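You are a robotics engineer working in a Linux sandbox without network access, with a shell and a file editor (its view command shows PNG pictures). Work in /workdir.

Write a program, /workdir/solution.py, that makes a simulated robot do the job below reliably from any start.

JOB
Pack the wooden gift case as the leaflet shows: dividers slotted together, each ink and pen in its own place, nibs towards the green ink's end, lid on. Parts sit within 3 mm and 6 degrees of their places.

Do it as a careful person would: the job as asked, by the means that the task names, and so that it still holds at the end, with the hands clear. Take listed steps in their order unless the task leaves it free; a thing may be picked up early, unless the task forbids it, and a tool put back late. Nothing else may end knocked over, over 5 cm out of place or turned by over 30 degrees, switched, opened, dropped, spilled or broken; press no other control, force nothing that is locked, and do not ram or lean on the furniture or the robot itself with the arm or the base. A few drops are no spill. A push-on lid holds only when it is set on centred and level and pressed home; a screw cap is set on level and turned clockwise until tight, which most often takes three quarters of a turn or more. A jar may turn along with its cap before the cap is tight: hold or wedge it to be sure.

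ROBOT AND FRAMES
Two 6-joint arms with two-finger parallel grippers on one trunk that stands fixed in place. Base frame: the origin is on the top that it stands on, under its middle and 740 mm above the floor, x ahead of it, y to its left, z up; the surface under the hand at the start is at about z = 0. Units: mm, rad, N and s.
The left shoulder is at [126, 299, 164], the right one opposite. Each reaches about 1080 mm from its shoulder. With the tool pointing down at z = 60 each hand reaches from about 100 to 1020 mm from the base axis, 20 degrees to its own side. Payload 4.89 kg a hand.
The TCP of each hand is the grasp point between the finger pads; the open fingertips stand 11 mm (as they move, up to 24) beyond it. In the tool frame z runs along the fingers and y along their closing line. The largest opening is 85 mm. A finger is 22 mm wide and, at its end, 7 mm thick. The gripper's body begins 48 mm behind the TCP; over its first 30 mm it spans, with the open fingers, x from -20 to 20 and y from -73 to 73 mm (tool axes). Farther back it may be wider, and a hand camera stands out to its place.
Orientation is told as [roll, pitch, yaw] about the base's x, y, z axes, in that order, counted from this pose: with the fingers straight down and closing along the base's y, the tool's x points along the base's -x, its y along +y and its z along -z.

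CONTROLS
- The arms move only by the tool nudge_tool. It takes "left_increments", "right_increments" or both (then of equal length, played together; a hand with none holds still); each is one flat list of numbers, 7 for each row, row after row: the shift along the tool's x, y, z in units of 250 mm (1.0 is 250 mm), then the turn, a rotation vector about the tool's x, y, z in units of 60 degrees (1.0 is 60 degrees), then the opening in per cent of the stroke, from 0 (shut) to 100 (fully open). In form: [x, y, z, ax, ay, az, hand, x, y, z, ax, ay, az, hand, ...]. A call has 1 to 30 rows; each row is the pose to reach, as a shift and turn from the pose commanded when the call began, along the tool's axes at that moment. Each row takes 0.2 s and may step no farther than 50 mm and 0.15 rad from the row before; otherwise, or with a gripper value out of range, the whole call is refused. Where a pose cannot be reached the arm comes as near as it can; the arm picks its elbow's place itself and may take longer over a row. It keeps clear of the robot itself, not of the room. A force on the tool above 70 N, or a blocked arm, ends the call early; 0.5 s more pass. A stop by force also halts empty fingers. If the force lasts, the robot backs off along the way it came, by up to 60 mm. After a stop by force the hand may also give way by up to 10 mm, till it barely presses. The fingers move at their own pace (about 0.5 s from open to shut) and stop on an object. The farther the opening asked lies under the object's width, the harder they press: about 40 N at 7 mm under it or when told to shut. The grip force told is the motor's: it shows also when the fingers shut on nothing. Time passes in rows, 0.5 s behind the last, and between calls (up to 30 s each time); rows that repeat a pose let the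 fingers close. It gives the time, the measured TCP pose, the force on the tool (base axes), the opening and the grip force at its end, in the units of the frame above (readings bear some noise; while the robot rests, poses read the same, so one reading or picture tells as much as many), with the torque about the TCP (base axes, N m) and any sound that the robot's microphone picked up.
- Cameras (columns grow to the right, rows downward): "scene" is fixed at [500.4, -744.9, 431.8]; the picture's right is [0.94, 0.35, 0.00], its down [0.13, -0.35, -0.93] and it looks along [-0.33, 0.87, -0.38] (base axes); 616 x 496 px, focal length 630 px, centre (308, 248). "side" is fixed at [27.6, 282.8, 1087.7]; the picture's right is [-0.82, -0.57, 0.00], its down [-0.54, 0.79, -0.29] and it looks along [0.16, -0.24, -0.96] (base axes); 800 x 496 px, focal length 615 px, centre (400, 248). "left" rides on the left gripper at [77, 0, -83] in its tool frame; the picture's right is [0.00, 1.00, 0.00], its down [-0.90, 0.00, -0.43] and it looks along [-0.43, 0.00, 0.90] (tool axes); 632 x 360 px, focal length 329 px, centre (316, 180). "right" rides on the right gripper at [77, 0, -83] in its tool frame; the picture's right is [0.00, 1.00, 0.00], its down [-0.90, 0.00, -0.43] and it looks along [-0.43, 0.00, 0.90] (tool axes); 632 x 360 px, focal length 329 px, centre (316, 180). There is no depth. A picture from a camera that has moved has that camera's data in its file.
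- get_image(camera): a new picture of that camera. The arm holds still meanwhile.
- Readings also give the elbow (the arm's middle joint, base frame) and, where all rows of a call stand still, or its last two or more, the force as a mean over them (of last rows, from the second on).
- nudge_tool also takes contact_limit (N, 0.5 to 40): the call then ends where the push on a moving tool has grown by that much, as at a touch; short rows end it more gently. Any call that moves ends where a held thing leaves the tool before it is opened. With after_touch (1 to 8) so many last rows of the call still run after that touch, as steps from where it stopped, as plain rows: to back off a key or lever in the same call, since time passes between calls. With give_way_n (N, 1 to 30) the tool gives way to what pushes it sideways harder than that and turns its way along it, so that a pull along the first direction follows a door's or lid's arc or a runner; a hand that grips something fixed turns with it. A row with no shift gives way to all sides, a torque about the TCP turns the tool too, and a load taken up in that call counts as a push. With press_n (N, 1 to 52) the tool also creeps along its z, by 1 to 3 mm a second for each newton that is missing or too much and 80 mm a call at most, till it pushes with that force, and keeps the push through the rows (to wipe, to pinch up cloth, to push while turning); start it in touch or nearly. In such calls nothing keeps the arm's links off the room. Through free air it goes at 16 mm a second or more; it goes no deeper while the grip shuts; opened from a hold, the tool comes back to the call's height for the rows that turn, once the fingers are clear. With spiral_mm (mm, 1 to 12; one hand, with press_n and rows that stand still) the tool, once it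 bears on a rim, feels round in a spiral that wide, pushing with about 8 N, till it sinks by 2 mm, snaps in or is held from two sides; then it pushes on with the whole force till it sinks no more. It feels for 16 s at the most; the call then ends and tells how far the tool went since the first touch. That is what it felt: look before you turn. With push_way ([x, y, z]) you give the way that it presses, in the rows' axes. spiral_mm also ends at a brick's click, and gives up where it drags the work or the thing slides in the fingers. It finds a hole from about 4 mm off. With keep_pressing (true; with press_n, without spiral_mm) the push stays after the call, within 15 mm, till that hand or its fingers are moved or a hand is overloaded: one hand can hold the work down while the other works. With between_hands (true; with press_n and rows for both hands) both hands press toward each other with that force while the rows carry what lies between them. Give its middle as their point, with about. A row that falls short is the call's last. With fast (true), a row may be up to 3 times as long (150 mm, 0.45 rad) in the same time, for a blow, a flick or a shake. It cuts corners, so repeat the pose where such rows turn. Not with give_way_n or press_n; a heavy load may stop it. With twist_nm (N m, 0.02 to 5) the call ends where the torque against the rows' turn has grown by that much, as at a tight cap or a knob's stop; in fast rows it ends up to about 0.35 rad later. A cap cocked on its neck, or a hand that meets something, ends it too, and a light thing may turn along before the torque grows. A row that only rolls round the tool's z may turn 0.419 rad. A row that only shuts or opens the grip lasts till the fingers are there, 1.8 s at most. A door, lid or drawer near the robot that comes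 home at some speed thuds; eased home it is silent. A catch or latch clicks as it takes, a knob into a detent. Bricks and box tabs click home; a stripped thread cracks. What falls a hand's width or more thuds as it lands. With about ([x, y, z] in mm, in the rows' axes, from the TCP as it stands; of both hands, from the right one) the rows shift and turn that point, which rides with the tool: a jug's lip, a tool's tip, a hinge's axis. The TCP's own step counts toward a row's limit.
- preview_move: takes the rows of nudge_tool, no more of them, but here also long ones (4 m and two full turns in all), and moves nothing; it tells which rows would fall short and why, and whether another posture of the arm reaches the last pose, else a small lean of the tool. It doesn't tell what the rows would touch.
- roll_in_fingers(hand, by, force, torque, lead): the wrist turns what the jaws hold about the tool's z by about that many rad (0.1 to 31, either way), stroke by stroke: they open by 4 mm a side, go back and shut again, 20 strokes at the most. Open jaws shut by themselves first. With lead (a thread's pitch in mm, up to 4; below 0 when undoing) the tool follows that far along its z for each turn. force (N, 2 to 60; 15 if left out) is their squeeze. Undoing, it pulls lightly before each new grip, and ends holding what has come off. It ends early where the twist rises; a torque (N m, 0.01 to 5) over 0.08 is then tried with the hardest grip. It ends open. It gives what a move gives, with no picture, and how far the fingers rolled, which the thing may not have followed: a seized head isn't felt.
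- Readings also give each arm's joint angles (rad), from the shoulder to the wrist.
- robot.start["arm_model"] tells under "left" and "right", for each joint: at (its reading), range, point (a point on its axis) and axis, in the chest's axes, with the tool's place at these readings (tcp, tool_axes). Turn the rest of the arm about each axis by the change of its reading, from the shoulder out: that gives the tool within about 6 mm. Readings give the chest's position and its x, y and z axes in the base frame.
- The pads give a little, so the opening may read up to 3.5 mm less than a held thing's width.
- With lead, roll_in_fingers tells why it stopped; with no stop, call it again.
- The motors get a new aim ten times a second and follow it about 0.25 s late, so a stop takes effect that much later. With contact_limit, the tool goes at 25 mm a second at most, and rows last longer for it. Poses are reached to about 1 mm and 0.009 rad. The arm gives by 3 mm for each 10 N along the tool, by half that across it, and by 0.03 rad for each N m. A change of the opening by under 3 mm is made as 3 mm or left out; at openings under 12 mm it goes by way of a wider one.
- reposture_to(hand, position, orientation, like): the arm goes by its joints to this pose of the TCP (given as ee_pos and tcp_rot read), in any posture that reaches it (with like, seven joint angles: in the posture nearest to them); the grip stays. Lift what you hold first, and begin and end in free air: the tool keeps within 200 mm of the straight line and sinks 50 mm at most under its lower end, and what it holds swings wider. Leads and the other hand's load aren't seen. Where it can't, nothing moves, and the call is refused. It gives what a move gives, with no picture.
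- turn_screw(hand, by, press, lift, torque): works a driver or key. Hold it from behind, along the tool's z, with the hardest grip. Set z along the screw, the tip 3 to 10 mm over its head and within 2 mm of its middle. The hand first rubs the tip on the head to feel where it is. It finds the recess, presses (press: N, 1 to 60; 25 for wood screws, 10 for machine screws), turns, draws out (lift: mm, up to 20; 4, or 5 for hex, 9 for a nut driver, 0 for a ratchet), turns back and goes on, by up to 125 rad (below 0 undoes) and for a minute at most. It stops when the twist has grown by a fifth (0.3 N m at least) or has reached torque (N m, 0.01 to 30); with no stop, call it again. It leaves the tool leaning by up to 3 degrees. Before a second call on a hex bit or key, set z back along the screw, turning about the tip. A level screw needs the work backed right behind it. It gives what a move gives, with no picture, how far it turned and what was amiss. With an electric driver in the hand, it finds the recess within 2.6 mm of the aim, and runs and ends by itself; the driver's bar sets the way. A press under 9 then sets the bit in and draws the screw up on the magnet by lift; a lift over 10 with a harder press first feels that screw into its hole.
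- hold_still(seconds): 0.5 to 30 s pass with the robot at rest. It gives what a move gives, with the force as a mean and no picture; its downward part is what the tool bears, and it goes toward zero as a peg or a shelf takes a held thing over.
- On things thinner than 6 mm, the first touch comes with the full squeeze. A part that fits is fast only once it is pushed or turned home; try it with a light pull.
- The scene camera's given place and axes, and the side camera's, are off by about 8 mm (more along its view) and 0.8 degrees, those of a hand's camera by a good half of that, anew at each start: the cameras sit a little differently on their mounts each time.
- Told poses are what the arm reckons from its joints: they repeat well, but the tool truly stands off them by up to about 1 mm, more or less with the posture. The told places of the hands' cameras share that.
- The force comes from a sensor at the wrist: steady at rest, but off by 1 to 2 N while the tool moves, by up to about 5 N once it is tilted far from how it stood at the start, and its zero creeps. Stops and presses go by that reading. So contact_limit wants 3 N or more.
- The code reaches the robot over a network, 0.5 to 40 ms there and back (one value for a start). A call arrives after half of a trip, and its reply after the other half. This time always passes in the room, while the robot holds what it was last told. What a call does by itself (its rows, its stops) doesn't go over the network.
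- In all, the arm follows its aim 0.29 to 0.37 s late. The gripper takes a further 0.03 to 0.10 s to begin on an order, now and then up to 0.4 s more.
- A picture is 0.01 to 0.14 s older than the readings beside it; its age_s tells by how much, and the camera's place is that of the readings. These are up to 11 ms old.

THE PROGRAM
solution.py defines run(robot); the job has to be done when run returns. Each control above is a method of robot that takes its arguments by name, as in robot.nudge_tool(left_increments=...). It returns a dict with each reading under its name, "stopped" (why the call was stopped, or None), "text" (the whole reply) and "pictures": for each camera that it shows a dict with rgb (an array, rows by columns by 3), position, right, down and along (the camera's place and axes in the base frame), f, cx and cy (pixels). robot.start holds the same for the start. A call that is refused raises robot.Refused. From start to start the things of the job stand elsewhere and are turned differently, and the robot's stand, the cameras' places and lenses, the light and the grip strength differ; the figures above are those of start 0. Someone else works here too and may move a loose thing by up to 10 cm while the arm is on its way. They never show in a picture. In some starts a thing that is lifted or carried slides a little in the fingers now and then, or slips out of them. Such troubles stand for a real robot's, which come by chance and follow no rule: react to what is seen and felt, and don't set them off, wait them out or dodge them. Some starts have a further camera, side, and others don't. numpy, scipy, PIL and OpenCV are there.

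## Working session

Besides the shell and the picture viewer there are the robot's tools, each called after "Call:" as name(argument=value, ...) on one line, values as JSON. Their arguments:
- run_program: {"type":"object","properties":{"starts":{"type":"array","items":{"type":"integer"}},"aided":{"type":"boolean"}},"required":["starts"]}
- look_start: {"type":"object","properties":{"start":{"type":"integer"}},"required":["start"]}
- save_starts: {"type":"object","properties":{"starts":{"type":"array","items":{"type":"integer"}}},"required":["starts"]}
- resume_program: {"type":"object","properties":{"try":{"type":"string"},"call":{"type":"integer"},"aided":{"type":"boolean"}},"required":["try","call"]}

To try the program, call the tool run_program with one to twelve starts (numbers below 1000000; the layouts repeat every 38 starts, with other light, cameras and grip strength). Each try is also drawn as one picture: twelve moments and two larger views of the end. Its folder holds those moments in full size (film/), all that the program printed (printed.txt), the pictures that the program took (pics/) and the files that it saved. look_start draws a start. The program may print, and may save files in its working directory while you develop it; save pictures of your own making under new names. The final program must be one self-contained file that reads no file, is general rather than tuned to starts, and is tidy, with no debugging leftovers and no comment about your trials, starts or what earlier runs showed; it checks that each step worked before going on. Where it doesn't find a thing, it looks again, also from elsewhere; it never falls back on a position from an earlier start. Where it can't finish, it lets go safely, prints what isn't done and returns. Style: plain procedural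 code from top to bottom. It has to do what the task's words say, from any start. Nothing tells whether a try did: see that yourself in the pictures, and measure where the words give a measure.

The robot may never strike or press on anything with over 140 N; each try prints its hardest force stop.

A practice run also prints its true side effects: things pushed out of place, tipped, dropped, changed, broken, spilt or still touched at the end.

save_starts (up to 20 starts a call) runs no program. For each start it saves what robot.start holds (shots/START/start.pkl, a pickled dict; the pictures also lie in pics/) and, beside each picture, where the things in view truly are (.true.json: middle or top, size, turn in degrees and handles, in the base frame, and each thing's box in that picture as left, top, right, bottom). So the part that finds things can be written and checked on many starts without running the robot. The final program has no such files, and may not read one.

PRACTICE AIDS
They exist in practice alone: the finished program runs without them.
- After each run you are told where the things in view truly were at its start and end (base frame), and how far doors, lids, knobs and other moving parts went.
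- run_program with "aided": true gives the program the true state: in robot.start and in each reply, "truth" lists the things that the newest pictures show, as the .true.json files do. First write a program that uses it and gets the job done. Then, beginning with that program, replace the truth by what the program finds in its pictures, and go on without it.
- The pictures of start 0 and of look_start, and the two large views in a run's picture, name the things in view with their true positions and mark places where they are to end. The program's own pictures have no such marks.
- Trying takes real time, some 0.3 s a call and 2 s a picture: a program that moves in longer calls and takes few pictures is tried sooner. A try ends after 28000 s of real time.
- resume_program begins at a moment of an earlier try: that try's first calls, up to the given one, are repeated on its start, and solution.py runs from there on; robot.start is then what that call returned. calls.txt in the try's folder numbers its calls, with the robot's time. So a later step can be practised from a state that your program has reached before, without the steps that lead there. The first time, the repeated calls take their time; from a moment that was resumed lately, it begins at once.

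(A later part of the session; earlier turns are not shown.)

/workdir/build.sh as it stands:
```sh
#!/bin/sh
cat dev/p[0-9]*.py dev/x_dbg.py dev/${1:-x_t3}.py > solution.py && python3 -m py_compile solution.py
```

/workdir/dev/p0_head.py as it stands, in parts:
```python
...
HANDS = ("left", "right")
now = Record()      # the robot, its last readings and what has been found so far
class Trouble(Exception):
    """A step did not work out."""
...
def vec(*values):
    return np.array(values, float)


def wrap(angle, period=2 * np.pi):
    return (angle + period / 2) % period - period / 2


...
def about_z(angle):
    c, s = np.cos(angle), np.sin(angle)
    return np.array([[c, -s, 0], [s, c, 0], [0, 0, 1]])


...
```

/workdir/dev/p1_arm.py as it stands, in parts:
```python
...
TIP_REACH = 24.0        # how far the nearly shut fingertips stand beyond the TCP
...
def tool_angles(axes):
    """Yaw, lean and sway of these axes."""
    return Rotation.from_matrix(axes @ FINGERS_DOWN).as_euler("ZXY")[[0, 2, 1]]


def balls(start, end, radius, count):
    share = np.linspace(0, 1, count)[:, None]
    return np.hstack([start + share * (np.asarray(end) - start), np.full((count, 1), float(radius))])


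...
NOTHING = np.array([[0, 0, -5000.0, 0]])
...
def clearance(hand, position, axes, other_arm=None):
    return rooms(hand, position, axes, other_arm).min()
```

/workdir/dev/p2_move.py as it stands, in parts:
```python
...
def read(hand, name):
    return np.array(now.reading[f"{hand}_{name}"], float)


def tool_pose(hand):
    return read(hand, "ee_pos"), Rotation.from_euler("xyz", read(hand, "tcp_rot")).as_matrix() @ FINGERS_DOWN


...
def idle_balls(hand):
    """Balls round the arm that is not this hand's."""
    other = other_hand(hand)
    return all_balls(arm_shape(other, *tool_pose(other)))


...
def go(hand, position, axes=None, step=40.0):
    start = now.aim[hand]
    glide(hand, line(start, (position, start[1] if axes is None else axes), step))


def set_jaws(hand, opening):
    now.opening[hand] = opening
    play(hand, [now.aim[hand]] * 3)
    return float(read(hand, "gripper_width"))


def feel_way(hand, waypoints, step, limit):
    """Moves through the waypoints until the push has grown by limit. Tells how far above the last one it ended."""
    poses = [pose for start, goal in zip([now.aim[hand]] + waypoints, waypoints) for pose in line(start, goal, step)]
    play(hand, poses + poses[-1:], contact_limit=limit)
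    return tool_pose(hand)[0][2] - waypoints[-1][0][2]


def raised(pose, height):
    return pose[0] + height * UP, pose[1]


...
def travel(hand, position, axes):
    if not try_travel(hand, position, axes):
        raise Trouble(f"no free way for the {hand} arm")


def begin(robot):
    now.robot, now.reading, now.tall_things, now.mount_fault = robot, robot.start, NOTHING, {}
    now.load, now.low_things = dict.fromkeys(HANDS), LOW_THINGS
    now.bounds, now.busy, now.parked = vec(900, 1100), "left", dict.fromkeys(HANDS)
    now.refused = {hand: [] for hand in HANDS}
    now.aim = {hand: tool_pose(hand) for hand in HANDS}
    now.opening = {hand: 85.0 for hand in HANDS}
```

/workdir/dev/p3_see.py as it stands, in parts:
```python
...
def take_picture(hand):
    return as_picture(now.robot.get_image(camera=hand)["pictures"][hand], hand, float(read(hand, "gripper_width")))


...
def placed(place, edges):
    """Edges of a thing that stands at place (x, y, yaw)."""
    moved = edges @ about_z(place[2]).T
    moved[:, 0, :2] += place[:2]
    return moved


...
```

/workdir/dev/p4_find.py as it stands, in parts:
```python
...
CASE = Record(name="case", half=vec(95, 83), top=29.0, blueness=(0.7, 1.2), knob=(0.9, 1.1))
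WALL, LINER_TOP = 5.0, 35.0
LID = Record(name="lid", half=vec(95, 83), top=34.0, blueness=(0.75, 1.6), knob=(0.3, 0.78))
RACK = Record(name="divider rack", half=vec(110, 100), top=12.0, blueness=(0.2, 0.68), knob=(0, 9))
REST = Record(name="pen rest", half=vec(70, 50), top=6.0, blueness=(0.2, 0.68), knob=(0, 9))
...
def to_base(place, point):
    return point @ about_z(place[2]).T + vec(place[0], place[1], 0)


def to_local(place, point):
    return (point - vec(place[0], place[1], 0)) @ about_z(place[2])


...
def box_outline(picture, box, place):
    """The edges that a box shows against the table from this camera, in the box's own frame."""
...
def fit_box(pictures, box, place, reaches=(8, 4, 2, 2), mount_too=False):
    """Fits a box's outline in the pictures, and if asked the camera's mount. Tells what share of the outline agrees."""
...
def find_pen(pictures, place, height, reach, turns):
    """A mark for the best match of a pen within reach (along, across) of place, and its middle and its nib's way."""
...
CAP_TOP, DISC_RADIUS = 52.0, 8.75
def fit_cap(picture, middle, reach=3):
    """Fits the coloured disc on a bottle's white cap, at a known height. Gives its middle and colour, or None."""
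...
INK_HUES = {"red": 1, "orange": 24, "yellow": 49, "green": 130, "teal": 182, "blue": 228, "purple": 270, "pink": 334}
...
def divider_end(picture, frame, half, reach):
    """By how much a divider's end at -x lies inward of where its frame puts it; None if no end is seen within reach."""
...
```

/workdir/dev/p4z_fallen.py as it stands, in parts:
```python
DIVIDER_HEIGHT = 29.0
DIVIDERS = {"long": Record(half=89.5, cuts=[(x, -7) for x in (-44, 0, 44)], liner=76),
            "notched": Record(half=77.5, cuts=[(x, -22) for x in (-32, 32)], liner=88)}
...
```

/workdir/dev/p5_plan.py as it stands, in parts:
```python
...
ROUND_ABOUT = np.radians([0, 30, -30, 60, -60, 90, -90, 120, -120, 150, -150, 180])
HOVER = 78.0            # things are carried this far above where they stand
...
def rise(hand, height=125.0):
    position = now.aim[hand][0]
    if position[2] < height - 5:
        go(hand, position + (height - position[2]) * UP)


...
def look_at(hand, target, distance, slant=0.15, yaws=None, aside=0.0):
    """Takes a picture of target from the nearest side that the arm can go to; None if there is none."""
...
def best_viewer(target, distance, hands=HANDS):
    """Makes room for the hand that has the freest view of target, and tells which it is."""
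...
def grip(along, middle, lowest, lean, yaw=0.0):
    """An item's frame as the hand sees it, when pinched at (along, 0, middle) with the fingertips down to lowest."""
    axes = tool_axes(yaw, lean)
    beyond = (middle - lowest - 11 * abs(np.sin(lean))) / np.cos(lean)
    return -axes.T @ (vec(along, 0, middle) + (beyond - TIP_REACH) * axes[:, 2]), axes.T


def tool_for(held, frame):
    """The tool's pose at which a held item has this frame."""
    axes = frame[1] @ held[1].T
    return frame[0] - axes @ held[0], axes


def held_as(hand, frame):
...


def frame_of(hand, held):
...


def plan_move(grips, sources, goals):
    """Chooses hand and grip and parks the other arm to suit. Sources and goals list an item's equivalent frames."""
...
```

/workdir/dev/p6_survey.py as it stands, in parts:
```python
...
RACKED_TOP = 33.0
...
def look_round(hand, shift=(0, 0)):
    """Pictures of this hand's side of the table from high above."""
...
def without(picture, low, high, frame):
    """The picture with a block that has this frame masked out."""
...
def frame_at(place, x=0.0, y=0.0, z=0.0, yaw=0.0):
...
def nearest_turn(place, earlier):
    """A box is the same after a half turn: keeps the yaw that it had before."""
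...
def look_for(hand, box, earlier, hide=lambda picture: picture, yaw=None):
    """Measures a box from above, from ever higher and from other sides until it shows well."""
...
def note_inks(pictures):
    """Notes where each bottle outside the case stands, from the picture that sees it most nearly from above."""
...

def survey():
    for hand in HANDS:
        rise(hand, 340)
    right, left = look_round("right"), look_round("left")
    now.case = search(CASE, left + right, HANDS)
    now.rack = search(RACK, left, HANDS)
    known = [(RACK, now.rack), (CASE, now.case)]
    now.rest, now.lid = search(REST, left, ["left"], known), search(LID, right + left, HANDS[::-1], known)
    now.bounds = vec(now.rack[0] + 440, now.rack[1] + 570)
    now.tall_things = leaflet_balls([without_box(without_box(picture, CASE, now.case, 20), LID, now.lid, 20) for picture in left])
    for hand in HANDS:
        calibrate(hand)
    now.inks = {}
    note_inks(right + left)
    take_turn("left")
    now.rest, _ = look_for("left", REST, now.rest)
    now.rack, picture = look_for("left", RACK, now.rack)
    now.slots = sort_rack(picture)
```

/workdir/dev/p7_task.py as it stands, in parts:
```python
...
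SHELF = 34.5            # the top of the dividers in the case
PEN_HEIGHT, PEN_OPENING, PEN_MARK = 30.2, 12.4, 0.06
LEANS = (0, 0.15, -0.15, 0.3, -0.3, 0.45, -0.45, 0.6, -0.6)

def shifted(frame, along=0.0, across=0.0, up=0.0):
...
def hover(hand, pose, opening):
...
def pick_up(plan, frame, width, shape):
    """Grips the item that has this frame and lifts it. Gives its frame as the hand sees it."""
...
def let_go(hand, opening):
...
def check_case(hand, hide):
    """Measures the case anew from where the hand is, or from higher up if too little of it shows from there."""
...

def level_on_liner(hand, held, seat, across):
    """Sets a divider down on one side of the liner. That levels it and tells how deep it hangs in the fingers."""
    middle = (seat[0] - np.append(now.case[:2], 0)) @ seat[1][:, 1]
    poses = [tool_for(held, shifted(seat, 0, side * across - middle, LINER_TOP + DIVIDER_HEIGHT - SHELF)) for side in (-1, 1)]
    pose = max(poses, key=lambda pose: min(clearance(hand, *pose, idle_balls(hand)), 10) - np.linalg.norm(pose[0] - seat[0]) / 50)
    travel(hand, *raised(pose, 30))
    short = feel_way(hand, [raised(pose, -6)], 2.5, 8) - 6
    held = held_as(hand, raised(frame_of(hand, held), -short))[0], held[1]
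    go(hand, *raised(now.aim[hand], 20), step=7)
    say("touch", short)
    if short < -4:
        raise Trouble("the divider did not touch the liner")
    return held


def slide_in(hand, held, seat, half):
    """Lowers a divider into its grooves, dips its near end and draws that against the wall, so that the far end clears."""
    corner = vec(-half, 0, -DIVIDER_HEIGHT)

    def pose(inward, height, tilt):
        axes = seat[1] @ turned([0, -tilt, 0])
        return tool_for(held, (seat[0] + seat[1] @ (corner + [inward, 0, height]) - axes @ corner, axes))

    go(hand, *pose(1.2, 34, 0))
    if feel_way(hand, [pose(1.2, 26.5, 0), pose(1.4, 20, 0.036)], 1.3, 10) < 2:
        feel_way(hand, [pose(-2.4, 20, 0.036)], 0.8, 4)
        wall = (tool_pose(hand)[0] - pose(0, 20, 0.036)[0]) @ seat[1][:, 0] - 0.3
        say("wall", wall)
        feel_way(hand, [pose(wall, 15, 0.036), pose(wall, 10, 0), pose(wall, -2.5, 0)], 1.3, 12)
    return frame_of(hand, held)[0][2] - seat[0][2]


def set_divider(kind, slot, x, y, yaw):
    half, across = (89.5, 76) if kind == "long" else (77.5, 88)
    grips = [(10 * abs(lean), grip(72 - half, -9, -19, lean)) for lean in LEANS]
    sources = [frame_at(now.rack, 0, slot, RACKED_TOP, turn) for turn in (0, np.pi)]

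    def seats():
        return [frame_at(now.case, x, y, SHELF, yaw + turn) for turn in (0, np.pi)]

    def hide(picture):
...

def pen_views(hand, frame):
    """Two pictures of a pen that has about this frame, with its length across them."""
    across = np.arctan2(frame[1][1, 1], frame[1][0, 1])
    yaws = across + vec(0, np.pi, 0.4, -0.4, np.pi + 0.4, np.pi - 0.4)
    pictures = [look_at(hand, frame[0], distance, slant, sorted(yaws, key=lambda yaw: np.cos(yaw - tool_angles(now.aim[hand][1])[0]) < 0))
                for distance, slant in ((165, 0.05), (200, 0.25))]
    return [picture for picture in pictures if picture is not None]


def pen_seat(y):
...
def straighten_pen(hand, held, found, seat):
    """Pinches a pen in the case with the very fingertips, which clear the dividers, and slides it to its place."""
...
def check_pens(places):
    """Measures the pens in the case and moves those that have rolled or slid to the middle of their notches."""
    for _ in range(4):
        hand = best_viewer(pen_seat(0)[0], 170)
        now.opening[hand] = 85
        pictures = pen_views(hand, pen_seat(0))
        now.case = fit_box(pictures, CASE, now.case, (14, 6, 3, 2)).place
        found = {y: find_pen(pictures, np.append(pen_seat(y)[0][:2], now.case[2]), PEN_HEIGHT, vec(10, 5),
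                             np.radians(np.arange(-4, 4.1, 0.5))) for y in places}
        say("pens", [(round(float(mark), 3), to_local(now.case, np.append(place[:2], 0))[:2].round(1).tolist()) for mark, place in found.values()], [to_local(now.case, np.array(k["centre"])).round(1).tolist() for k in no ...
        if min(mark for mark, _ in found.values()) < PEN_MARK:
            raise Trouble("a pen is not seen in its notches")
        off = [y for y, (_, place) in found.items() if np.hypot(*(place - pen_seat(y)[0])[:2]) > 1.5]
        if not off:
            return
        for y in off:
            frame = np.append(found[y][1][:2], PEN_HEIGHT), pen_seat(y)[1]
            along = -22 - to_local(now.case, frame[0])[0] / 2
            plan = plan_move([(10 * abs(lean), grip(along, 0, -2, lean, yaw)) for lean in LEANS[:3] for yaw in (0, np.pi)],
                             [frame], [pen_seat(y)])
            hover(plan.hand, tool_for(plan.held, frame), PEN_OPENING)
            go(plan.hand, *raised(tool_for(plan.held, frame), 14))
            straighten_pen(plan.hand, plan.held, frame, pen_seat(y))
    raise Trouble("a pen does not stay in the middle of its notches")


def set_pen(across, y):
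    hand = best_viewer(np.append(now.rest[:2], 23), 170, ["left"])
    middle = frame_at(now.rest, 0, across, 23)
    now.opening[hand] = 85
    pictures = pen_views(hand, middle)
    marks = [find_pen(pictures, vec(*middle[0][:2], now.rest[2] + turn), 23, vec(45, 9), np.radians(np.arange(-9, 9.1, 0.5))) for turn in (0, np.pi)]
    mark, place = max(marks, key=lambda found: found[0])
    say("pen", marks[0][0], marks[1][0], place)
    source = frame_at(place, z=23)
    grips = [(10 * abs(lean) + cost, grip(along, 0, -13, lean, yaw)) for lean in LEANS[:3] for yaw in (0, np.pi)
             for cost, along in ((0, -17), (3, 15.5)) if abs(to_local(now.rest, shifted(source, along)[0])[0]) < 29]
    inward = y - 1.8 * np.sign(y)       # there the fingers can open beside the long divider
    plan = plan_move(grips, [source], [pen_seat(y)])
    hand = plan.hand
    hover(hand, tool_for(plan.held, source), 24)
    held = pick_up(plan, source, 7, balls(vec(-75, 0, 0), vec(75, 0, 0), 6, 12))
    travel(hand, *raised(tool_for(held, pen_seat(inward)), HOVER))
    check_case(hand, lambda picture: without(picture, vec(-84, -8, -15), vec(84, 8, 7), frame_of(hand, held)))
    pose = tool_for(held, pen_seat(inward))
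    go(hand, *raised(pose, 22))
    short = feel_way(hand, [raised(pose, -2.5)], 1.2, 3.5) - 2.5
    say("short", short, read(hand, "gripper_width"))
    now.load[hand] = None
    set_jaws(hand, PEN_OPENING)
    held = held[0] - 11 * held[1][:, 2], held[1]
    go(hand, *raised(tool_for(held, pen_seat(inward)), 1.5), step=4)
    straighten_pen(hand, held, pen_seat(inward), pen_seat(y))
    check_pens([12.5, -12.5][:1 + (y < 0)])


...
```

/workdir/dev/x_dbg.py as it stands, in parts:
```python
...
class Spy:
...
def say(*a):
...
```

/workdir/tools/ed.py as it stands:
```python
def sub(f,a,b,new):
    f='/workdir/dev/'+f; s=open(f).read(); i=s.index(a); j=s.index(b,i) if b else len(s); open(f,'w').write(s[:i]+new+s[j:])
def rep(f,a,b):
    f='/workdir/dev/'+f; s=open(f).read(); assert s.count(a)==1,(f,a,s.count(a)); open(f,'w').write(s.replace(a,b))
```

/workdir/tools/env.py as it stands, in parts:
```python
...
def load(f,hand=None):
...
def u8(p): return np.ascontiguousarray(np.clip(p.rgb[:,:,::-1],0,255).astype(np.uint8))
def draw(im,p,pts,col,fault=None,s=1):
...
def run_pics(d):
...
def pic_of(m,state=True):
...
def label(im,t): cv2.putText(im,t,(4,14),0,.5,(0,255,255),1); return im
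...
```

```bash
cd /workdir && cp -r dev /tmp/dev_bak4 && cat > /tmp/e.py <<'E'
exec(open('/workdir/tools/ed.py').read())
sub('p7_task.py','def level_on_liner','def slide_in','''def bring_over(hand, held, seat, low, high, height=HOVER):
    """Carries the load, a block from low to high, over its seat and measures the case from there."""
    travel(hand, *raised(tool_for(held, seat()), height))
    check_case(hand, lambda picture: without(picture, low, high, frame_of(hand, held)))
    pose = raised(tool_for(held, seat()), height)
    if np.linalg.norm(pose[0] - now.aim[hand][0]) > 6:
        travel(hand, *pose)
    return tool_for(held, seat())


def level_on_liner(hand, held, seat, across):
    """Sets a divider down on one side of the liner. That levels it and tells how deep it hangs in the fingers."""
    middle = (seat[0] - np.append(now.case[:2], 0)) @ seat[1][:, 1]
    poses = [tool_for(held, shifted(seat, 0, side * across - middle, LINER_TOP + DIVIDER_HEIGHT - SHELF)) for side in (-1, 1)]
    pose = max(poses, key=lambda pose: min(clearance(hand, *pose, idle_balls(hand)), 10) - np.linalg.norm(pose[0] - seat[0]) / 50)
    travel(hand, *raised(pose, 30))
    short = feel_way(hand, [raised(pose, -6)], 2.5, 8) - 6
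    held = held_as(hand, raised(frame_of(hand, held), -short))[0], held[1]
    go(hand, *raised(now.aim[hand], 20), step=7)
    say("touch", short)
    if short < -4:
        raise Trouble("the divider did not touch the liner")
    return held


''')
sub('p7_task.py','def set_divider','def pen_views','''def set_divider(kind, number, x, y, yaw, again):
    half, slot = DIVIDERS[kind].half, now.slots[kind][number]
    if again:
        now.rack, _ = look_for(best_viewer(frame_at(now.rack)[0], 240), RACK, now.rack)
        rerack_divider(kind, slot)
    grips = [(10 * abs(lean), grip(72 - half, -9, -19, lean)) for lean in LEANS]
    sources = [frame_at(now.rack, 0, slot, RACKED_TOP, turn) for turn in (0, np.pi)]
    plan = plan_move(grips, sources, [frame_at(now.case, x, y, SHELF, yaw + turn) for turn in (0, np.pi)])
    hand, source = plan.hand, sources[plan.source]
    pose = tool_for(plan.held, source)
    turn, lean, _ = tool_angles(pose[1])
    say(kind, slot, hand, plan.heading, plan.cost, lean)
    now.opening[hand] = 26
    picture = look_at(hand, shifted(source, 45 - half)[0], 175, 0.35 - max(lean, -0.2) / 2, turn + ROUND_ABOUT)
    end = None if picture is None else divider_end(picture, source, half, 18 if again else 6)
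    say("end", end)
    if end is None:
        raise Trouble("it does not stand in its slot of the rack")
    hover(hand, pose, 26)
    held = pick_up(plan, shifted(source, end), 4, divider_balls(half))

    def seat():
        return frame_at(now.case, x, y, SHELF, yaw + np.pi * plan.goal)

    block = vec(-half - 5, -4, -DIVIDER_HEIGHT), vec(half + 5, 4, 2)
    bring_over(hand, held, seat, *block)
    for _ in range(3):
        held = level_on_liner(hand, held, seat(), DIVIDERS[kind].liner)
        bring_over(hand, held, seat, *block, height=48)
        short = slide_in(hand, held, seat(), half)
        say("short", short)
        if short < 2:
            return let_go(hand, 16)
        go(hand, *raised(now.aim[hand], 60), step=6)
    raise Trouble("it does not go down into its grooves")


def divider_balls(half):
    return balls(vec(-half + 10, 0, -15), vec(half - 10, 0, -15), 12, 9)


''')
rep('p7_task.py','((165, 0.05), (200, 0.25))]\n    return [picture for picture in pictures if picture is not None]','''((185, 0.05), (205, 0.3))]
    if not any(pictures):
        raise Trouble("the pen cannot be looked at")
    return [picture for picture in pictures if picture is not None]''')
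rep('p7_task.py','''        now.case = fit_box(pictures, CASE, now.case, (14, 6, 3, 2)).place
''','''        fit = fit_box(pictures, CASE, now.case, (14, 6, 3, 2))
        if fit.share < 0.7:
            now.case, _ = look_for(hand, CASE, now.case)
            continue
        now.case = fit.place
''')
sub('p7_task.py','def set_pen',None,'''def carry_pen(source, y):
    grips = [(10 * abs(lean) + cost, grip(along, 0, -13, lean, yaw)) for lean in LEANS[:3] for yaw in (0, np.pi)
             for cost, along in ((0, -17), (3, 15.5), (6, -45)) if abs(to_local(now.rest, shifted(source, along)[0])[0]) < 29]
    inward = y - 1.8 * np.sign(y)       # there the fingers can open beside the long divider
    plan = plan_move(grips, [source], [pen_seat(y)])
    hand = plan.hand
    hover(hand, tool_for(plan.held, source), 24)
    held = pick_up(plan, source, 7, balls(vec(-75, 0, 0), vec(75, 0, 0), 6, 12))
    pose = bring_over(hand, held, lambda: pen_seat(inward), vec(-84, -8, -15), vec(84, 8, 7))
    go(hand, *raised(pose, 22))
    short = feel_way(hand, [raised(pose, -2.5)], 1.2, 3.5) - 2.5
    say("short", short, read(hand, "gripper_width"))
    now.load[hand] = None
    set_jaws(hand, PEN_OPENING)
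    held = held[0] - 11 * held[1][:, 2], held[1]
    go(hand, *raised(tool_for(held, pen_seat(inward)), 1.5), step=4)
    straighten_pen(hand, held, pen_seat(inward), pen_seat(y))


def set_pen(number, again):
    """The pens are of clear glass and look alike, so they are told by their order on the rest."""
    hand = best_viewer(np.append(now.rest[:2], 23), 170, ["left"])
    if again:
        now.rest, _ = look_for(hand, REST, now.rest)
    middle = frame_at(now.rest, 0, (22, -22)[number], 23)
    now.opening[hand] = 85
    pictures = pen_views(hand, middle)
    marks = [find_pen(pictures, vec(*middle[0][:2], now.rest[2] + turn), 23, vec(45, 16), np.radians(np.arange(-12, 12.1, 0.5)))
             for turn in (0, np.pi)]
    mark, place = max(marks, key=lambda found: found[0])
    say("pen", marks[0][0], marks[1][0], place)
    if mark > PEN_MARK:
        carry_pen(frame_at(place, z=23), PEN_ROWS[number])
    check_pens(PEN_ROWS[:number + 1])


def stands_in_case(picture, x, y):
    seat = to_base(now.case, vec(x, y, CASE_FLOOR + CAP_TOP))
    cap = fit_cap(picture, seat, 5)
    say("cap", None if cap is None else to_local(now.case, cap.middle) - [x, y, 0])
    return cap is not None and np.linalg.norm(cap.middle - seat) < 3


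def find_ink(ink):
    """Looks for a bottle round where it was last seen or held, and then all over the table."""
    for spot in [place * [1, 1, 0] for place in (now.lost_at, now.inks.get(ink)) if place is not None]:
        picture = look_at(best_viewer(spot, 300), spot, 300)
        if picture is not None and (ink in note_inks([picture]) or stand_up_ink(ink, [picture])):
            return
    for shift in ((0, 0), (70, 60)):
        for hand in HANDS[::-1]:
            pictures = look_round(hand, shift)
            if ink in note_inks(pictures) or stand_up_ink(ink, pictures):
                return
    raise Trouble("it was not found")


def set_ink(ink, x, y, again):
    if again:
        now.case, picture = look_for(best_viewer(frame_at(now.case)[0], 240), CASE, now.case)
        if stands_in_case(picture, x, y):
            return
    if again or ink not in now.inks:
        find_ink(ink)
    others = np.array([NOTHING[0, :3]] + [place for name, place in now.inks.items() if name != ink])
    sources = [(now.inks[ink], about_z(spin)) for spin in SPINS]
    sources = [frame for frame in sources if cdist([shifted(frame, 0, side)[0] for side in (-29, 29)], others).min() > 24]
    grips = [(10 * abs(lean), grip(0, -6, -14, lean)) for lean in LEANS]
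    plan = plan_move(grips, sources or [(now.inks[ink], np.eye(3))], [frame_at(now.case, x, y, CASE_FLOOR + CAP_TOP, spin) for spin in SPINS])
    hand, source = plan.hand, sources[plan.source]
    say(ink, hand, plan.heading, plan.cost, tool_angles(plan.held[1].T)[1])
    hover(hand, tool_for(plan.held, source), 44)
    for height in (HOVER, 22):
        go(hand, *raised(tool_for(plan.held, source), height))
        if ink not in note_inks([take_picture(hand)]) or np.linalg.norm(now.inks[ink] - source[0]) > 12:
            raise Trouble("it is not where it was seen before")
        source = now.inks[ink], source[1]
    held = pick_up(plan, source, 21.5, BOTTLE_BALLS)
    pose = bring_over(hand, held, lambda: frame_at(now.case, x, y, CASE_FLOOR + CAP_TOP, SPINS[plan.goal]),
                      vec(-22, -22, -64), vec(22, 22, 0))
    go(hand, *raised(pose, 44))
    short = feel_way(hand, [raised(pose, -2.5)], 2.0, 6) - 2.5
    say("short", short)
    if short > 15:
        raise Trouble("it does not go down into its place")
    let_go(hand, 34)
    if not stands_in_case(take_picture(hand), x, y):
        raise Trouble("it is not seen in its place")
    del now.inks[ink]


def knob_frames(place, height):
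    return [frame_at(place, z=height + KNOB_TOP, yaw=turn) for turn in (0, np.pi)]


def knob_grips(middle, lowest):
    return [(10 * abs(lean) + abs(wrap(yaw, np.pi / 2)), grip(0, middle, lowest, lean, yaw))
            for lean in LEANS[:5] for yaw in np.radians([0, 45, 90, 135])]


def carry_lid():
    plan = plan_move(knob_grips(-7, -16), knob_frames(now.lid, 0), knob_frames(now.case, CASE.top))
    hand = plan.hand

    def source():
        return knob_frames(now.lid, 0)[plan.source]

    def seat():
        return knob_frames(now.case, CASE.top)[plan.goal]

    now.opening[hand] = 44
    now.case, _ = look_for(hand, CASE, now.case, yaw=tool_angles(tool_for(plan.held, seat())[1])[0])
    now.lid, _ = look_for(hand, LID, now.lid, yaw=tool_angles(tool_for(plan.held, source())[1])[0])
    say("lid", hand, plan.heading, plan.cost, tool_angles(plan.held[1].T))
    hover(hand, tool_for(plan.held, source()), 44)
    fit = fit_box([take_picture(hand)], LID, now.lid, (6, 3, 2, 2))
    say("lid", fit.place - now.lid, fit.share, fit.cover)
    if fit.share < 0.6 or np.hypot(*(fit.place - now.lid)[:2]) > 2:
        raise Trouble("it is not where it was seen before")
    pose = tool_for(pick_up(plan, source(), 22, LID_BALLS), seat())
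    travel(hand, *raised(pose, HOVER - 25))
    go(hand, *raised(pose, 24))
    short = feel_way(hand, [raised(pose, -4)], 1.2, 12) - 4
    say("short", short)
    if not -2.5 < short < 15:
        raise Trouble("it does not come down on the case")
    let_go(hand, 40)


def set_lid(again):
    """Carries the lid to the case unless it lies there already, presses it home and takes it off if it stays high."""
    if not (again and now.lost_at is not None and np.hypot(*(now.lost_at - now.case)[:2]) < 20):
        carry_lid()
    seats = knob_frames(now.case, CASE.top)
    plan = plan_move(knob_grips(0, 0), seats, seats)
    pose = tool_for(plan.held, seats[plan.source])
    hover(plan.hand, pose, 0)
    go(plan.hand, *raised(pose, 16))
    short = feel_way(plan.hand, [raised(pose, -12)], 1.2, 20) - 12
    say("press", short, read(plan.hand, "force"))
    let_go(plan.hand, 0)
    if short > 1.5:
        plan = plan_move(knob_grips(-7, -14), seats, knob_frames(now.lid, 0))
        hover(plan.hand, tool_for(plan.held, seats[plan.source]), 60)
        now.taken_from = tool_for(pick_up(plan, raised(seats[plan.source], short), 22, LID_BALLS), knob_frames(now.lid, 0)[plan.goal])
    if not -4 < short <= 1.5:
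        now.lost_at = None
        raise Trouble("it does not sit level on the case")
''')
rep('p7_task.py','''PEN_HEIGHT, PEN_OPENING, PEN_MARK = 30.2, 12.4, 0.06
''','''CASE_FLOOR, KNOB_TOP = 5.5, 52.0
PEN_HEIGHT, PEN_OPENING, PEN_MARK, PEN_ROWS = 30.2, 12.4, 0.06, (12.5, -12.5)
SPINS = np.radians(np.arange(0, 360, 20))
BOTTLE_BALLS = balls(vec(0, 0, -35), vec(0, 0, -20), 19, 2)
LID_BALLS = np.vstack([balls(vec(-80, -68, -35) * [side, side, 1], vec(80 * way, -68 * way, -35), 18, 7)
                       for side in (-1, 1) for way in (-1, 1)])
''')
rep('p7_task.py',", (6, -45))","))")
rep('p7_task.py',"((0, -17), (3, 15.5))) if","((0, -17), (3, 15.5)) if") if "((0, -17), (3, 15.5))) if" in open('/workdir/dev/p7_task.py').read() else None
rep('p7_task.py','''    plan = plan_move(grips, sources or [(now.inks[ink], np.eye(3))], [frame_at(now.case, x, y, CASE_FLOOR + CAP_TOP, spin) for spin in SPINS])''','''    plan = plan_move(grips, sources, [frame_at(now.case, x, y, CASE_FLOOR + CAP_TOP, spin) for spin in SPINS])''')
rep('p7_task.py','''    sources = [frame for frame in sources if cdist([shifted(frame, 0, side)[0] for side in (-29, 29)], others).min() > 24]
''','''    spaces = [cdist([shifted(frame, 0, side)[0] for side in (-29, 29)], others).min() for frame in sources]
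    sources = [frame for frame, space in zip(sources, spaces) if space >= min(24, max(spaces))]
''')
rep('p6_survey.py','''    now.rest, _ = look_for("left", REST, now.rest)
''','''    now.rest, _ = look_for("left", REST, now.rest)
    now.rest[2] += np.pi * (to_local(now.rest, frame_at(now.rack)[0])[1] < 0)       # its y points to the rack
''')
rep('p2_move.py','''    now.refused = {hand: [] for hand in HANDS}
''','''    now.refused, now.lost_at = {hand: [] for hand in HANDS}, None
''')
open('/workdir/dev/p8_fallen.py','w').write('''

def rerack_divider(kind, slot):
    pass


def stand_up_ink(ink, pictures):
    return False
''')
open('/workdir/dev/p9_run.py','w').write('''

# ---------------------------------------------------------------- the job

TRIES = 5
STEPS = [("finding the things", survey)]
STEPS += [(f"long divider {k + 1}", set_divider, "long", k, 0, y, 0) for k, y in enumerate((32, -32))]
STEPS += [(f"notched divider {k + 1}", set_divider, "notched", k, x, 0, np.pi / 2) for k, x in enumerate((0, 44, -44))]
STEPS += [("blue pen", set_pen, 0), ("red pen", set_pen, 1)]
STEPS += [(f"{ink} ink", set_ink, ink, (-66, -22, 22, 66)[k % 4], 54 if k < 4 else -54) for k, ink in enumerate(INK_HUES)]
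STEPS += [("checking the pens", lambda again: check_pens(PEN_ROWS)), ("lid", set_lid)]


def set_down(hand, height):
    """Lowers the load until it bears, at the most to this height of the tool, and lets go of it."""
    position, axes = now.aim[hand]
    feel_way(hand, [(vec(position[0], position[1], height), axes)], 2, 10)
    let_go(hand, read(hand, "gripper_width") + 14)


def put_back(hand):
    rise(hand, 140)
    travel(hand, *raised(now.taken_from, HOVER))
    go(hand, *raised(now.taken_from, 30))
    set_down(hand, now.taken_from[0][2] - 2)


def free_hands(last_resort):
    """Puts what a hand still holds back where it came from; as a last resort, down where it is."""
    for hand in HANDS:
        if now.load[hand] is not None:
            succeeds("putting it back", put_back, hand)
        if now.load[hand] is not None and last_resort:
            succeeds("setting it down", set_down, hand, TIP_REACH + 5)
    return all(load is None for load in now.load.values())


def succeeds(name, action, *values):
    try:
        action(*values)
        return True
    except (Trouble, now.robot.Refused) as trouble:
        print(f"{name}: {trouble}")
        say("TROUBLE", name, trouble)
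        return False


def carry_out(name, step, *values):
    now.lost_at = None
    for attempt in range(TRIES):
        now.robot.tag = step.__name__; say("STEP", name) if attempt else None
        if free_hands(attempt > 1) and succeeds(name, step, *values, attempt > 0):
            return True
    return False


def run(robot):
    begin(robot)
    left_to_do = list(STEPS)
    while left_to_do and carry_out(*left_to_do[0]):
        left_to_do.pop(0)
    free_hands(True)
    for hand in HANDS:
        succeeds(f"parking the {hand} arm", park, hand)
    print("Not done: " + ", ".join(step[0] for step in left_to_do) if left_to_do else "The case is packed and closed.")
''')
rep('p6_survey.py','def survey():\n    for hand in HANDS:\n        rise(hand, 340)\n    right, left = look_round("right"), look_round("left")','def survey(again):\n    for hand in HANDS:\n        rise(hand, 340)\n    right, left = (look_round(hand, (30 * again, -40 * again)) for hand in ("right", "left"))')
open('/workdir/dev/x_t3.py','w').write('''_run=run
def run(robot):
    _run(Spy(robot)); say('END')
''')
E
python3 /tmp/e.py; grep -n "15.5" dev/p7_task.py; ./build.sh
```

```text
196:             for cost, along in ((0, -17), (3, 15.5)) if abs(to_local(now.rest, shifted(source, along)[0])[0]) < 29]
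```

Call:
run_program(starts=[8,10], aided=true)

```text
start 8: the program ran to its end; ended at 804 s after 547 calls; force stops 0; side effects: none; picture: runs/020_start8/film.png
truly, at the start (base frame, mm): wooden gift case middle [227.0, 42.0, 18.0], turned 115.0 degrees; long divider middle [365.0, 300.0, 19.0], turned -90.0 degrees; long divider middle [405.0, 300.0, 19.0], turned -90.0 degrees; notched divider middle [245.0, 300.0, 19.0], turned -90.0 degrees; notched divider middle [285.0, 300.0, 19.0], turned -90.0 degrees; notched divider middle [325.0, 300.0, 19.0], turned -90.0 degrees; small red ink bottle middle [452.0, 19.0, 26.0], turned -2.0 degrees; small orange ink bottle middle [31.0, -224.0, 26.0], turned 23.0 degrees; small yellow ink bottle middle [391.0, 107.0, 26.0], turned 117.0 degrees; small green ink bottle middle [111.0, -309.0, 26.0], turned -148.0 degrees; small teal ink bottle middle [217.0, -241.0, 26.0], turned -116.0 degrees; small blue ink bottle middle [280.0, -407.0, 26.0], turned -175.0 degrees; small purple ink bottle middle [123.0, -141.0, 26.0], turned -21.0 degrees; small pink ink bottle middle [396.0, -51.0, 26.0], turned -152.0 degrees; blue gift pen middle [467.0, 364.0, 23.0], turned 87.0 degrees; red gift pen middle [512.0, 340.0, 23.0], turned -90.0 degrees
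truly, at the end (base frame, mm): wooden gift case middle [225.0, 40.0, 18.0], turned 115.0 degrees; long divider middle [253.0, 53.0, 20.0], turned 115.0 degrees; long divider middle [196.0, 27.0, 20.0], turned 114.0 degrees; notched divider middle [243.0, 0.0, 20.0], turned 25.0 degrees; notched divider middle [206.0, 81.0, 20.0], turned 25.0 degrees; notched divider middle [224.0, 40.0, 20.0], turned -155.0 degrees; small red ink bottle middle [203.0, -41.0, 31.0], turned -28.0 degrees; small orange ink bottle middle [185.0, -2.0, 31.0], turned 38.0 degrees; small yellow ink bottle middle [166.0, 37.0, 31.0], turned 112.0 degrees; small green ink bottle middle [149.0, 79.0, 31.0], turned -173.0 degrees; small teal ink bottle middle [302.0, 2.0, 31.0], turned 38.0 degrees; small blue ink bottle middle [284.0, 42.0, 31.0], turned -121.0 degrees; small purple ink bottle middle [265.0, 83.0, 31.0], turned -6.0 degrees; small pink ink bottle middle [247.0, 122.0, 31.0], turned -117.0 degrees; blue gift pen middle [214.0, 35.0, 30.0], turned 121.0 degrees; red gift pen middle [236.0, 45.0, 30.0], turned 121.0 degrees
The case is packed and closed.

start 10: the program ran to its end; ended at 1370 s after 953 calls; force stops 0; side effects: none; picture: runs/020_start10/film.png
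truly, at the start (base frame, mm): wooden gift case middle [271.0, -24.0, 18.0], turned 173.0 degrees; long divider middle [365.0, 200.0, 19.0], turned -90.0 degrees; long divider middle [405.0, 200.0, 19.0], turned -90.0 degrees; notched divider middle [245.0, 200.0, 19.0], turned -90.0 degrees; notched divider middle [285.0, 200.0, 19.0], turned -90.0 degrees; notched divider middle [325.0, 200.0, 19.0], turned -90.0 degrees; small red ink bottle middle [275.0, -181.0, 26.0], turned -7.0 degrees; small orange ink bottle middle [78.0, -204.0, 26.0], turned 145.0 degrees; small yellow ink bottle middle [132.0, -280.0, 26.0], turned -148.0 degrees; small green ink bottle middle [469.0, -172.0, 26.0], turned -115.0 degrees; small teal ink bottle middle [232.0, -465.0, 26.0], turned -60.0 degrees; small blue ink bottle middle [232.0, -399.0, 26.0], turned -98.0 degrees; small purple ink bottle middle [335.0, -228.0, 26.0], turned -8.0 degrees; small pink ink bottle middle [200.0, -334.0, 26.0], turned -13.0 degrees; blue gift pen middle [466.0, 256.0, 23.0], turned -93.0 degrees; red gift pen middle [514.0, 266.0, 23.0], turned 84.0 degrees
truly, at the end (base frame, mm): wooden gift case middle [260.0, -26.0, 18.0], turned 171.0 degrees; long divider middle [264.0, 5.0, 20.0], turned -9.0 degrees; long divider middle [255.0, -58.0, 20.0], turned -9.0 degrees; notched divider middle [303.0, -33.0, 20.0], turned -99.0 degrees; notched divider middle [216.0, -20.0, 20.0], turned -99.0 degrees; notched divider middle [259.0, -27.0, 20.0], turned -99.0 degrees; small red ink bottle middle [317.0, -90.0, 31.0], turned -14.0 degrees; small orange ink bottle middle [274.0, -82.0, 31.0], turned 76.0 degrees; small yellow ink bottle middle [230.0, -76.0, 31.0], turned 163.0 degrees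; small green ink bottle middle [187.0, -69.0, 31.0], turned -83.0 degrees; small teal ink bottle middle [333.0, 17.0, 31.0], turned -29.0 degrees; small blue ink bottle middle [291.0, 23.0, 31.0], turned -90.0 degrees; small purple ink bottle middle [247.0, 30.0, 31.0], turned 23.0 degrees; small pink ink bottle middle [203.0, 37.0, 31.0], turned -161.0 degrees; blue gift pen middle [258.0, -40.0, 30.0], turned 172.0 degrees; red gift pen middle [262.0, -14.0, 30.0], turned 174.0 degrees
long divider 2: it does not go down into its grooves
long divider 2: it does not go down into its grooves
long divider 2: it does not go down into its grooves
long divider 2: it does not go down into its grooves
red ink: it is not where it was seen before
red ink: it does not go down into its place
red ink: it does not go down into its place
The case is packed and closed.
```

```bash
cd /workdir && cut -c1-150 runs/020_start10/log.txt | grep -v "^\[.*case \[" | head -190 | paste -sd'|' | sed 's/|\[/ [/g' | fold -w 4000
```

```text
PREVIEW 3 every row is in reach [94 107s] [1.19 1.15 0.81 0.82 0.82] [94 107s] long -80 left 1.2 0.36 0.0 [97 111s] end 0.0 [111 132s] touch 0.2 [117 140s] wall -2.34 [118 145s] short -0.57 [120 149s] long -40 left 1.2 0.36 0.0 [124 154s] end 0.2 [138 174s] touch -0.22 [144 182s] wall -2.13|  SLID #145 long divider [ 0.9 -0.3 -3.3] tilt 8 z 48 w 4.1 [145 186s] short 8.42|  SLID #150 long divider [-1.1  0.5  2.1] tilt 0 z 87 w 4.1 [150 196s] touch -1.4 [162 208s] wall -2.28|  SLID #163 long divider [ 0.6 -0.5 -3.1] tilt 8 z 47 w 4.1 [163 212s] short 8.79 [168 222s] touch -1.9|  SLID #172 long divider [-0.5  0.7  1.8] tilt 0 z 71 w 4.1 [174 229s] wall -1.97|  SLID #175 long divider [ 0.8  0.1 -3.5] tilt 8 z 45 w 4.1 [175 233s] short 8.99 [176 236s] TROUBLE long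 divider 2 it does not go down into its grooves [176 236s] STEP long divider 2|  SLID #179 long divider [ 0.3 -0.6  3.2] tilt 6 z 116 w 4.1 [187 254s] long -40 left 1.2 0.36 0.0 [190 255s] end -0.2 [204 276s] touch -0.05 [216 288s] wall -2.51|  SLID #217 long divider [ 0.3 -0.1 -2.7] tilt 8 z 48 w 4.1 [217 292s] short 8.89 [222 302s] touch -1.6 [234 314s] wall -1.67 [235 318s] short 8.82 [240 328s] touch -1.7 [252 341s] wall -1.84|  SLID #253 long divider [-0.1 -0.1 -3. ] tilt 9 z 45 w 4.1 [253 344s] short 9.22 [254 348s] TROUBLE long divider 2 it does not go down into its grooves [254 348s] STEP long divider 2 [265 365s] long -40 left 1.2 0.36 0.0 [268 367s] end 0.4 [282 388s] touch 0.05 [294 400s] wall -2.6|  SLID #295 long divider [ 0.4  0.3 -2.5] tilt 9 z 48 w 4.1 [295 404s] short 8.99 [300 414s] touch -1.9 [312 426s] wall -2.75 [313 430s] short 9.02|  SLID #316 long divider [ 0.2  0.1 -2.1] tilt 8 z 97 w 4.1|  SLID #318 long divider [-0.6 -0.7  1.9] tilt 0 z 85 w 4.1 [318 440s] touch -1.4 [330 452s] wall -2.54|  SLID #331 long divider [ 1.   0.3 -2.9] tilt 9 z 45 w 4.1 [331 456s] short 9.16 [332 459s] TROUBLE long divider 2 it does not go down into its grooves [332 459s] STEP long divider 2 [343 477s] long -40 left 1.2 0.36 0.0 [346 478s] end -0.0 [366 504s] touch -0.1 [378 516s] wall -2.45|  SLID #379 long divider [ 0.5  0.1 -2.6] tilt 9 z 49 w 4.1 [379 520s] short 8.97 [384 530s] touch -2.0 [396 542s] wall -2.18 [397 546s] short 9.39|  SLID #400 long divider [-0.1 -0.2 -2.4] tilt 8 z 97 w 4.1|  SLID #402 long divider [-0.2  0.2  2.2] tilt 0 z 86 w 4.1 [402 556s] touch -1.3 [414 569s] wall -3.06|  SLID #415 long divider [ 0.4  0.5 -3.2] tilt 8 z 45 w 4.1 [415 572s] short 8.83 [416 576s] TROUBLE long divider 2 it does not go down into its grooves [416 576s] STEP long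 divider 2 [427 593s] long -40 left 1.2 0.36 0.0 [430 595s] end 0.7 [450 620s] touch 0.08 [462 632s] wall -1.99|  SLID #463 long divider [ 0.6 -0.8 -2.5] tilt 8 z 48 w 4.1 [463 636s] short 8.94 [468 646s] touch -1.8|  SLID #470 long divider [-1.1  0.4  1.7] tilt 0 z 86 w 4.1 [480 659s] wall -2.82 [481 664s] short -0.66 [483 668s] notched 0 left 1.2 0.36 0.0 [487 672s] end -2.0 [501 692s] touch -0.29 [507 700s] wall -2.95 [508 705s] short -0.62 [510 709s] notched 40 left 1.2 0.5 0.0 [514 713s] end -1.9|  SLID #523 notched divider [0.9 0.5 2.8] tilt 0 z 117 w 4.1 [528 733s] touch 1.01 [534 740s] wall -2.4 [535 745s] short -0.4 [537 749s] notched 80 left 1.2 0.36 0.0 [541 753s] end -1.8 [555 773s] touch 1.31|  SLID #561 notched divider [ 0.5 -0.2  2. ] tilt 12 z 165 w 4.1 [567 786s] wall -2.64 [568 791s] short -0.68 [578 803s] pen 0.10761484 0.1752786 [465.15 256.08   4.73] [595 831s] short 1.23 8.1 [610 854s] pens [(0.113, [-1.7, 11.3])] [[-2.0, 10.9, 30.0], [-205.8, -329.5, 23.0]] [627 887s] pens [(0.108, [-0.1, 12.5])] [[-1.2, 12.0, 30.0], [-205.6, -329.8, 23.0]] [634 894s] pen 0.09604957 0.15517025 [512.9  266.42   4.64] [651 923s] short 0.8 8.4 [666 946s] pens [(0.112, [-0.5, 15.7]), (0.12, [-0.5, -12.5])] [[-1.0, 15.4, 30.0], [-1.5, -13.1, 30.0]] [683 978s] pens [(0.111, [-0.9, 13.3]), (0.116, [-0.5, -12.5])] [[-1.6, 13.2, 30.0], [-1.4, -13.1, 30.0]] [685 983s] red right 0.5 1.75 0.0 [691 990s] TROUBLE 
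red ink it is not where it was seen before [691 990s] STEP red ink [695 993s] cap None [698 995s] red right 0.5 0.15 0.0 [713 1015s] short 26.4 [713 1015s] TROUBLE red ink it does not go down into its place [713 1015s] STEP red ink [723 1030s] cap None [726 1032s] red right 0.5 0.15 0.0 [741 1051s] short 26.4 [741 1051s] TROUBLE red ink it does not go down into its place [741 1051s] STEP red ink [751 1067s] cap None [754 1068s] red right 0.5 0.15 0.0 [775 1095s] short -0.8 [778 1099s] cap [ 0.    0.62 57.5 ] [778 1099s] orange right 0.5 1.65 0.15 [794 1124s] short -0.6 [797 1127s] cap [-0.23  0.51 57.5 ] [797 1127s] yellow right 0.5 4.65 0.45 [813 1153s] short -1.0 [816 1157s] cap [-2.70e-01  5.00e-02  5.75e+01] [816 1157s] green right 0.5 0.15 0.0 [837 1185s] short -0.5 [840 1189s] cap [-0.48 -0.22 57.5 ] [840 1189s] teal right 0.5 3.15 0.3 [856 1216s] short -0.7 [859 1220s] cap [ 0.57  0.54 57.5 ] [859 1220s] blue right 0.5 3.15 0.3 [875 1246s] short -0.69 [878 1250s] cap [-0.62  0.8  57.5 ] [878 1250s] purple right 0.5 0.15 0.0 [894 1274s] short -0.5 [897 1278s] cap [-0.2   0.44 57.5 ] [897 1278s] pink right 0.5 3.28 -0.3 [915 1312s] short -0.4 [918 1316s] cap [-0.17  0.5  57.5 ] [925 1322s] pens [(0.086, [-0.5, 13.3]), (0.086, [-0.9, -12.1])] [[-0.9, 13.8, 30.0], [-0.9, -12.5, 30.0]] [931 1329s] lid right 0.5 0.15 [-0.  0.  0.] [934 1330s] lid [ 0.17 -0.05  0.  ] 1.0 0.59 [943 1350s] short 0.0 [949 1362s] press 1.2 [-0.3  0.2  1.2] [953 1370s] END
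```

```bash
cd /workdir && cut -c1-150 runs/020_start10/log.txt | sed -n 4,42p; grep -n "red ink" -B8 runs/020_start10/log.txt | cut -c1-120 | sed -n 9,45p; cat > /tmp/t.py <<'E'
exec(open('/workdir/tools/env.py').read())
for m in run_pics('runs/020_start10'):
    if not (100<m.n<175 or 700<m.n<780): continue
    p=pic_of(m); c=[k for k in m.truth if 'case' in k['name']]
    if not c: continue
    c=c[0]; T=vec(*c['centre'][:2],np.radians(c['yaw']))
    key='long' if m.n<600 else 'red ink'
    d=[(to_local(nearest_turn(T,now.case),np.array(k['centre'],float)).round(1).tolist(),k['yaw'],k['tilt']) for k in m.truth if key in k['name'] and np.hypot(*(np.array(k['centre'][:2])-T[:2]))<120]
    print(m.n,m.hand[0],'case belief-truth',to_local(now.case,vec(*T[:2],0))[:2].round(1),np.degrees(now.case[2]).round(1),c['yaw'],'tcp',to_local(now.case,tool_pose(m.hand)[0]).round(1),d)
E
python3 /tmp/t.py
```

```text
[97 111s] end 0.0
[107 125s] case [0.48 0.53] -3.37 0.93 0.7
[111 132s] touch 0.2
[114 134s] case [-0.06  0.42] 0.38 0.9 0.39
[117 140s] wall -2.34
[118 145s] short -0.57
[120 149s] long -40 left 1.2 0.36 0.0
[124 154s] end 0.2
[134 167s] case [-2.5   0.58] -1.6 0.93 0.67
[138 174s] touch -0.22
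[141 176s] case [0.61 0.24] -0.37 0.84 0.38
[144 182s] wall -2.13
  SLID #145 long divider [ 0.9 -0.3 -3.3] tilt 8 z 48 w 4.1
[145 186s] short 8.42
  SLID #150 long divider [-1.1  0.5  2.1] tilt 0 z 87 w 4.1
[150 196s] touch -1.4
[153 197s] case [-1.7   0.09] 1.72 0.68 0.29
[162 208s] wall -2.28
  SLID #163 long divider [ 0.6 -0.5 -3.1] tilt 8 z 47 w 4.1
[163 212s] short 8.79
[168 222s] touch -1.9
[171 223s] case [-2.28  0.11] 2.02 0.85 0.32
  SLID #172 long divider [-0.5  0.7  1.8] tilt 0 z 71 w 4.1
[174 229s] wall -1.97
  SLID #175 long divider [ 0.8  0.1 -3.5] tilt 8 z 45 w 4.1
[175 233s] short 8.99
[176 236s] TROUBLE long divider 2 it does not go down into its grooves
[176 236s] STEP long divider 2
  SLID #179 long divider [ 0.3 -0.6  3.2] tilt 6 z 116 w 4.1
[187 254s] long -40 left 1.2 0.36 0.0
[190 255s] end -0.2
[200 269s] case [-1.18 -0.03] -5.51 0.84 0.61
[204 276s] touch -0.05
[207 277s] case [ 0.19 -0.01] -0.08 0.58 0.26
[216 288s] wall -2.51
  SLID #217 long divider [ 0.3 -0.1 -2.7] tilt 8 z 48 w 4.1
[217 292s] short 8.89
[222 302s] touch -1.6
[225 304s] case [-1.42  0.4 ] -3.21 0.68 0.29
141:[691 990s] TROUBLE red ink it is not where it was seen before
142:[691 990s] STEP red ink
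143-[695 993s] cap None
144-[698 995s] red right 0.5 0.15 0.0
145-[711 1010s] case [-0.31 -2.74] 0.75 1.0 0.28
146-[713 1015s] short 26.4
147:[713 1015s] TROUBLE red ink it does not go down into its place
148:[713 1015s] STEP red ink
149-[723 1030s] cap None
150-[726 1032s] red right 0.5 0.15 0.0
151-[739 1047s] case [-0.15 -2.73] 0.76 0.98 0.27
152-[741 1051s] short 26.4
153:[741 1051s] TROUBLE red ink it does not go down into its place
154:[741 1051s] STEP red ink
107 l case belief-truth [-0.5  0.5] 173.0 173.0 tcp [ 17.3  31.9 117.1] [([1.2, 31.4, 98.0], -7.0, 0)]
114 l case belief-truth [-1. -0.] 172.8 173.0 tcp [17.6 31.9 87.6] [([2.2, 31.5, 68.0], -7.0, 0)]
124 l case belief-truth [3.  0.1] 172.8 173.0 tcp [ -61.1 -269.5  107.8] [([0.1, 32.2, 20.0], -7.0, 0)]
134 l case belief-truth [3.  0.1] 172.8 173.0 tcp [ 17.8 -32.2 117.1] [([-2.1, -32.5, 98.0], -7.0, 0), ([0.1, 32.2, 20.0], -7.0, 0)]
141 l case belief-truth [ 5.5 -0.5] 172.7 173.0 tcp [ 17.7 -31.8  87.6] [([-4.2, -31.7, 67.0], -7.0, 1), ([0.1, 32.2, 20.0], -7.0, 0)]
153 l case belief-truth [ 7.9 -0.4] 172.7 173.0 tcp [ 17.  -32.3  86.2] [([-7.1, -32.1, 68.0], -7.0, 0), ([0.1, 32.2, 20.0], -7.0, 0)]
157 l case belief-truth [ 7.9 -0.4] 172.7 173.0 tcp [ -0.6  -0.2 165.2] [([-21.2, 0.4, 144.0], -7.0, 11), ([0.1, 32.2, 20.0], -7.0, 0)]
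171 l case belief-truth [ 7.1 -0.4] 172.8 173.0 tcp [ 17.3 -31.9  84. ] [([-6.3, -31.0, 68.0], -7.0, 0), ([0.1, 32.2, 20.0], -7.0, 0)]
702 r case belief-truth [0.1 0.1] 171.1 171.0 tcp [ 36.7 123.4 140.4] []
704 r case belief-truth [0.1 0.1] 171.1 171.0 tcp [ 37.1 123.2  84. ] []
711 r case belief-truth [0.1 0.1] 171.1 171.0 tcp [-65.9  54.2 145.5] [([-66.3, 54.3, 109.0], -14.0, 0)]
723 r case belief-truth [0.4 2.8] 171.2 171.0 tcp [ 1.000e-01 -1.000e-01  1.654e+02] []
726 r case belief-truth [0.1 0.2] 171.2 171.0 tcp [ 34.4 119.3 194.4] []
730 r case belief-truth [0.1 0.2] 171.2 171.0 tcp [ 36.8 122.7 140.3] []
732 r case belief-truth [0.1 0.2] 171.2 171.0 tcp [ 35.9 122.5  84.3] []
739 r case belief-truth [0.1 0.2] 171.2 171.0 tcp [-65.8  53.1 145.7] [([-66.2, 53.3, 110.0], -15.0, 0)]
751 r case belief-truth [0.3 3. ] 171.2 171.0 tcp [ 5.000e-01 -1.000e-01  1.649e+02] []
754 r case belief-truth [0.  0.6] 171.3 171.0 tcp [ 32.9 119.2 194.2] []
758 r case belief-truth [0.  0.6] 171.3 171.0 tcp [ 36.  122.8 139.8] []
760 r case belief-truth [0.  0.6] 171.3 171.0 tcp [ 36.1 122.7  84. ] []
767 r case belief-truth [0.  0.6] 171.3 171.0 tcp [-66.3  54.4 145.6] [([-67.1, 53.2, 109.0], -14.0, 0)]
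770 r case belief-truth [0.  0.6] 171.3 171.0 tcp [  0.    0.6 165.3] [([5.3, 4.9, 130.0], -15.0, 11)]
778 r case belief-truth [0.2 0.6] 171.3 171.0 tcp [-65.7  54.7 145.1] [([-66.2, 53.3, 31.0], -14.0, 0)]
```

```bash
cd /workdir && cat > /tmp/t.py <<'E'
exec(open('/workdir/tools/env.py').read())
ims=[]
for m in run_pics('runs/020_start10'):
    if m.n not in (134,157,711,723): continue
    p=pic_of(m); c=[k for k in m.truth if 'case' in k['name']][0]
    T=nearest_turn(vec(*c['centre'][:2],np.radians(c['yaw'])),now.case); T[2]=now.case[2]
    fit=fit_box([p],CASE,now.case,(5,3,2,2))
    im=cv2.resize(u8(p),None,fx=1.5,fy=1.5,interpolation=cv2.INTER_CUBIC)
    draw(im,p,placed(T,box_outline(p,CASE,T))[::3,0],(0,255,0),s=1.5); draw(im,p,placed(fit.place,box_outline(p,CASE,fit.place))[1::3,0],(0,0,255),s=1.5)
    ims.append(label(im,str(m.n)))
cv2.imwrite('view/a.png',np.vstack([np.hstack(ims[:2]),np.hstack(ims[2:])]))
E
python3 /tmp/t.py
```

```text
(no output)
```

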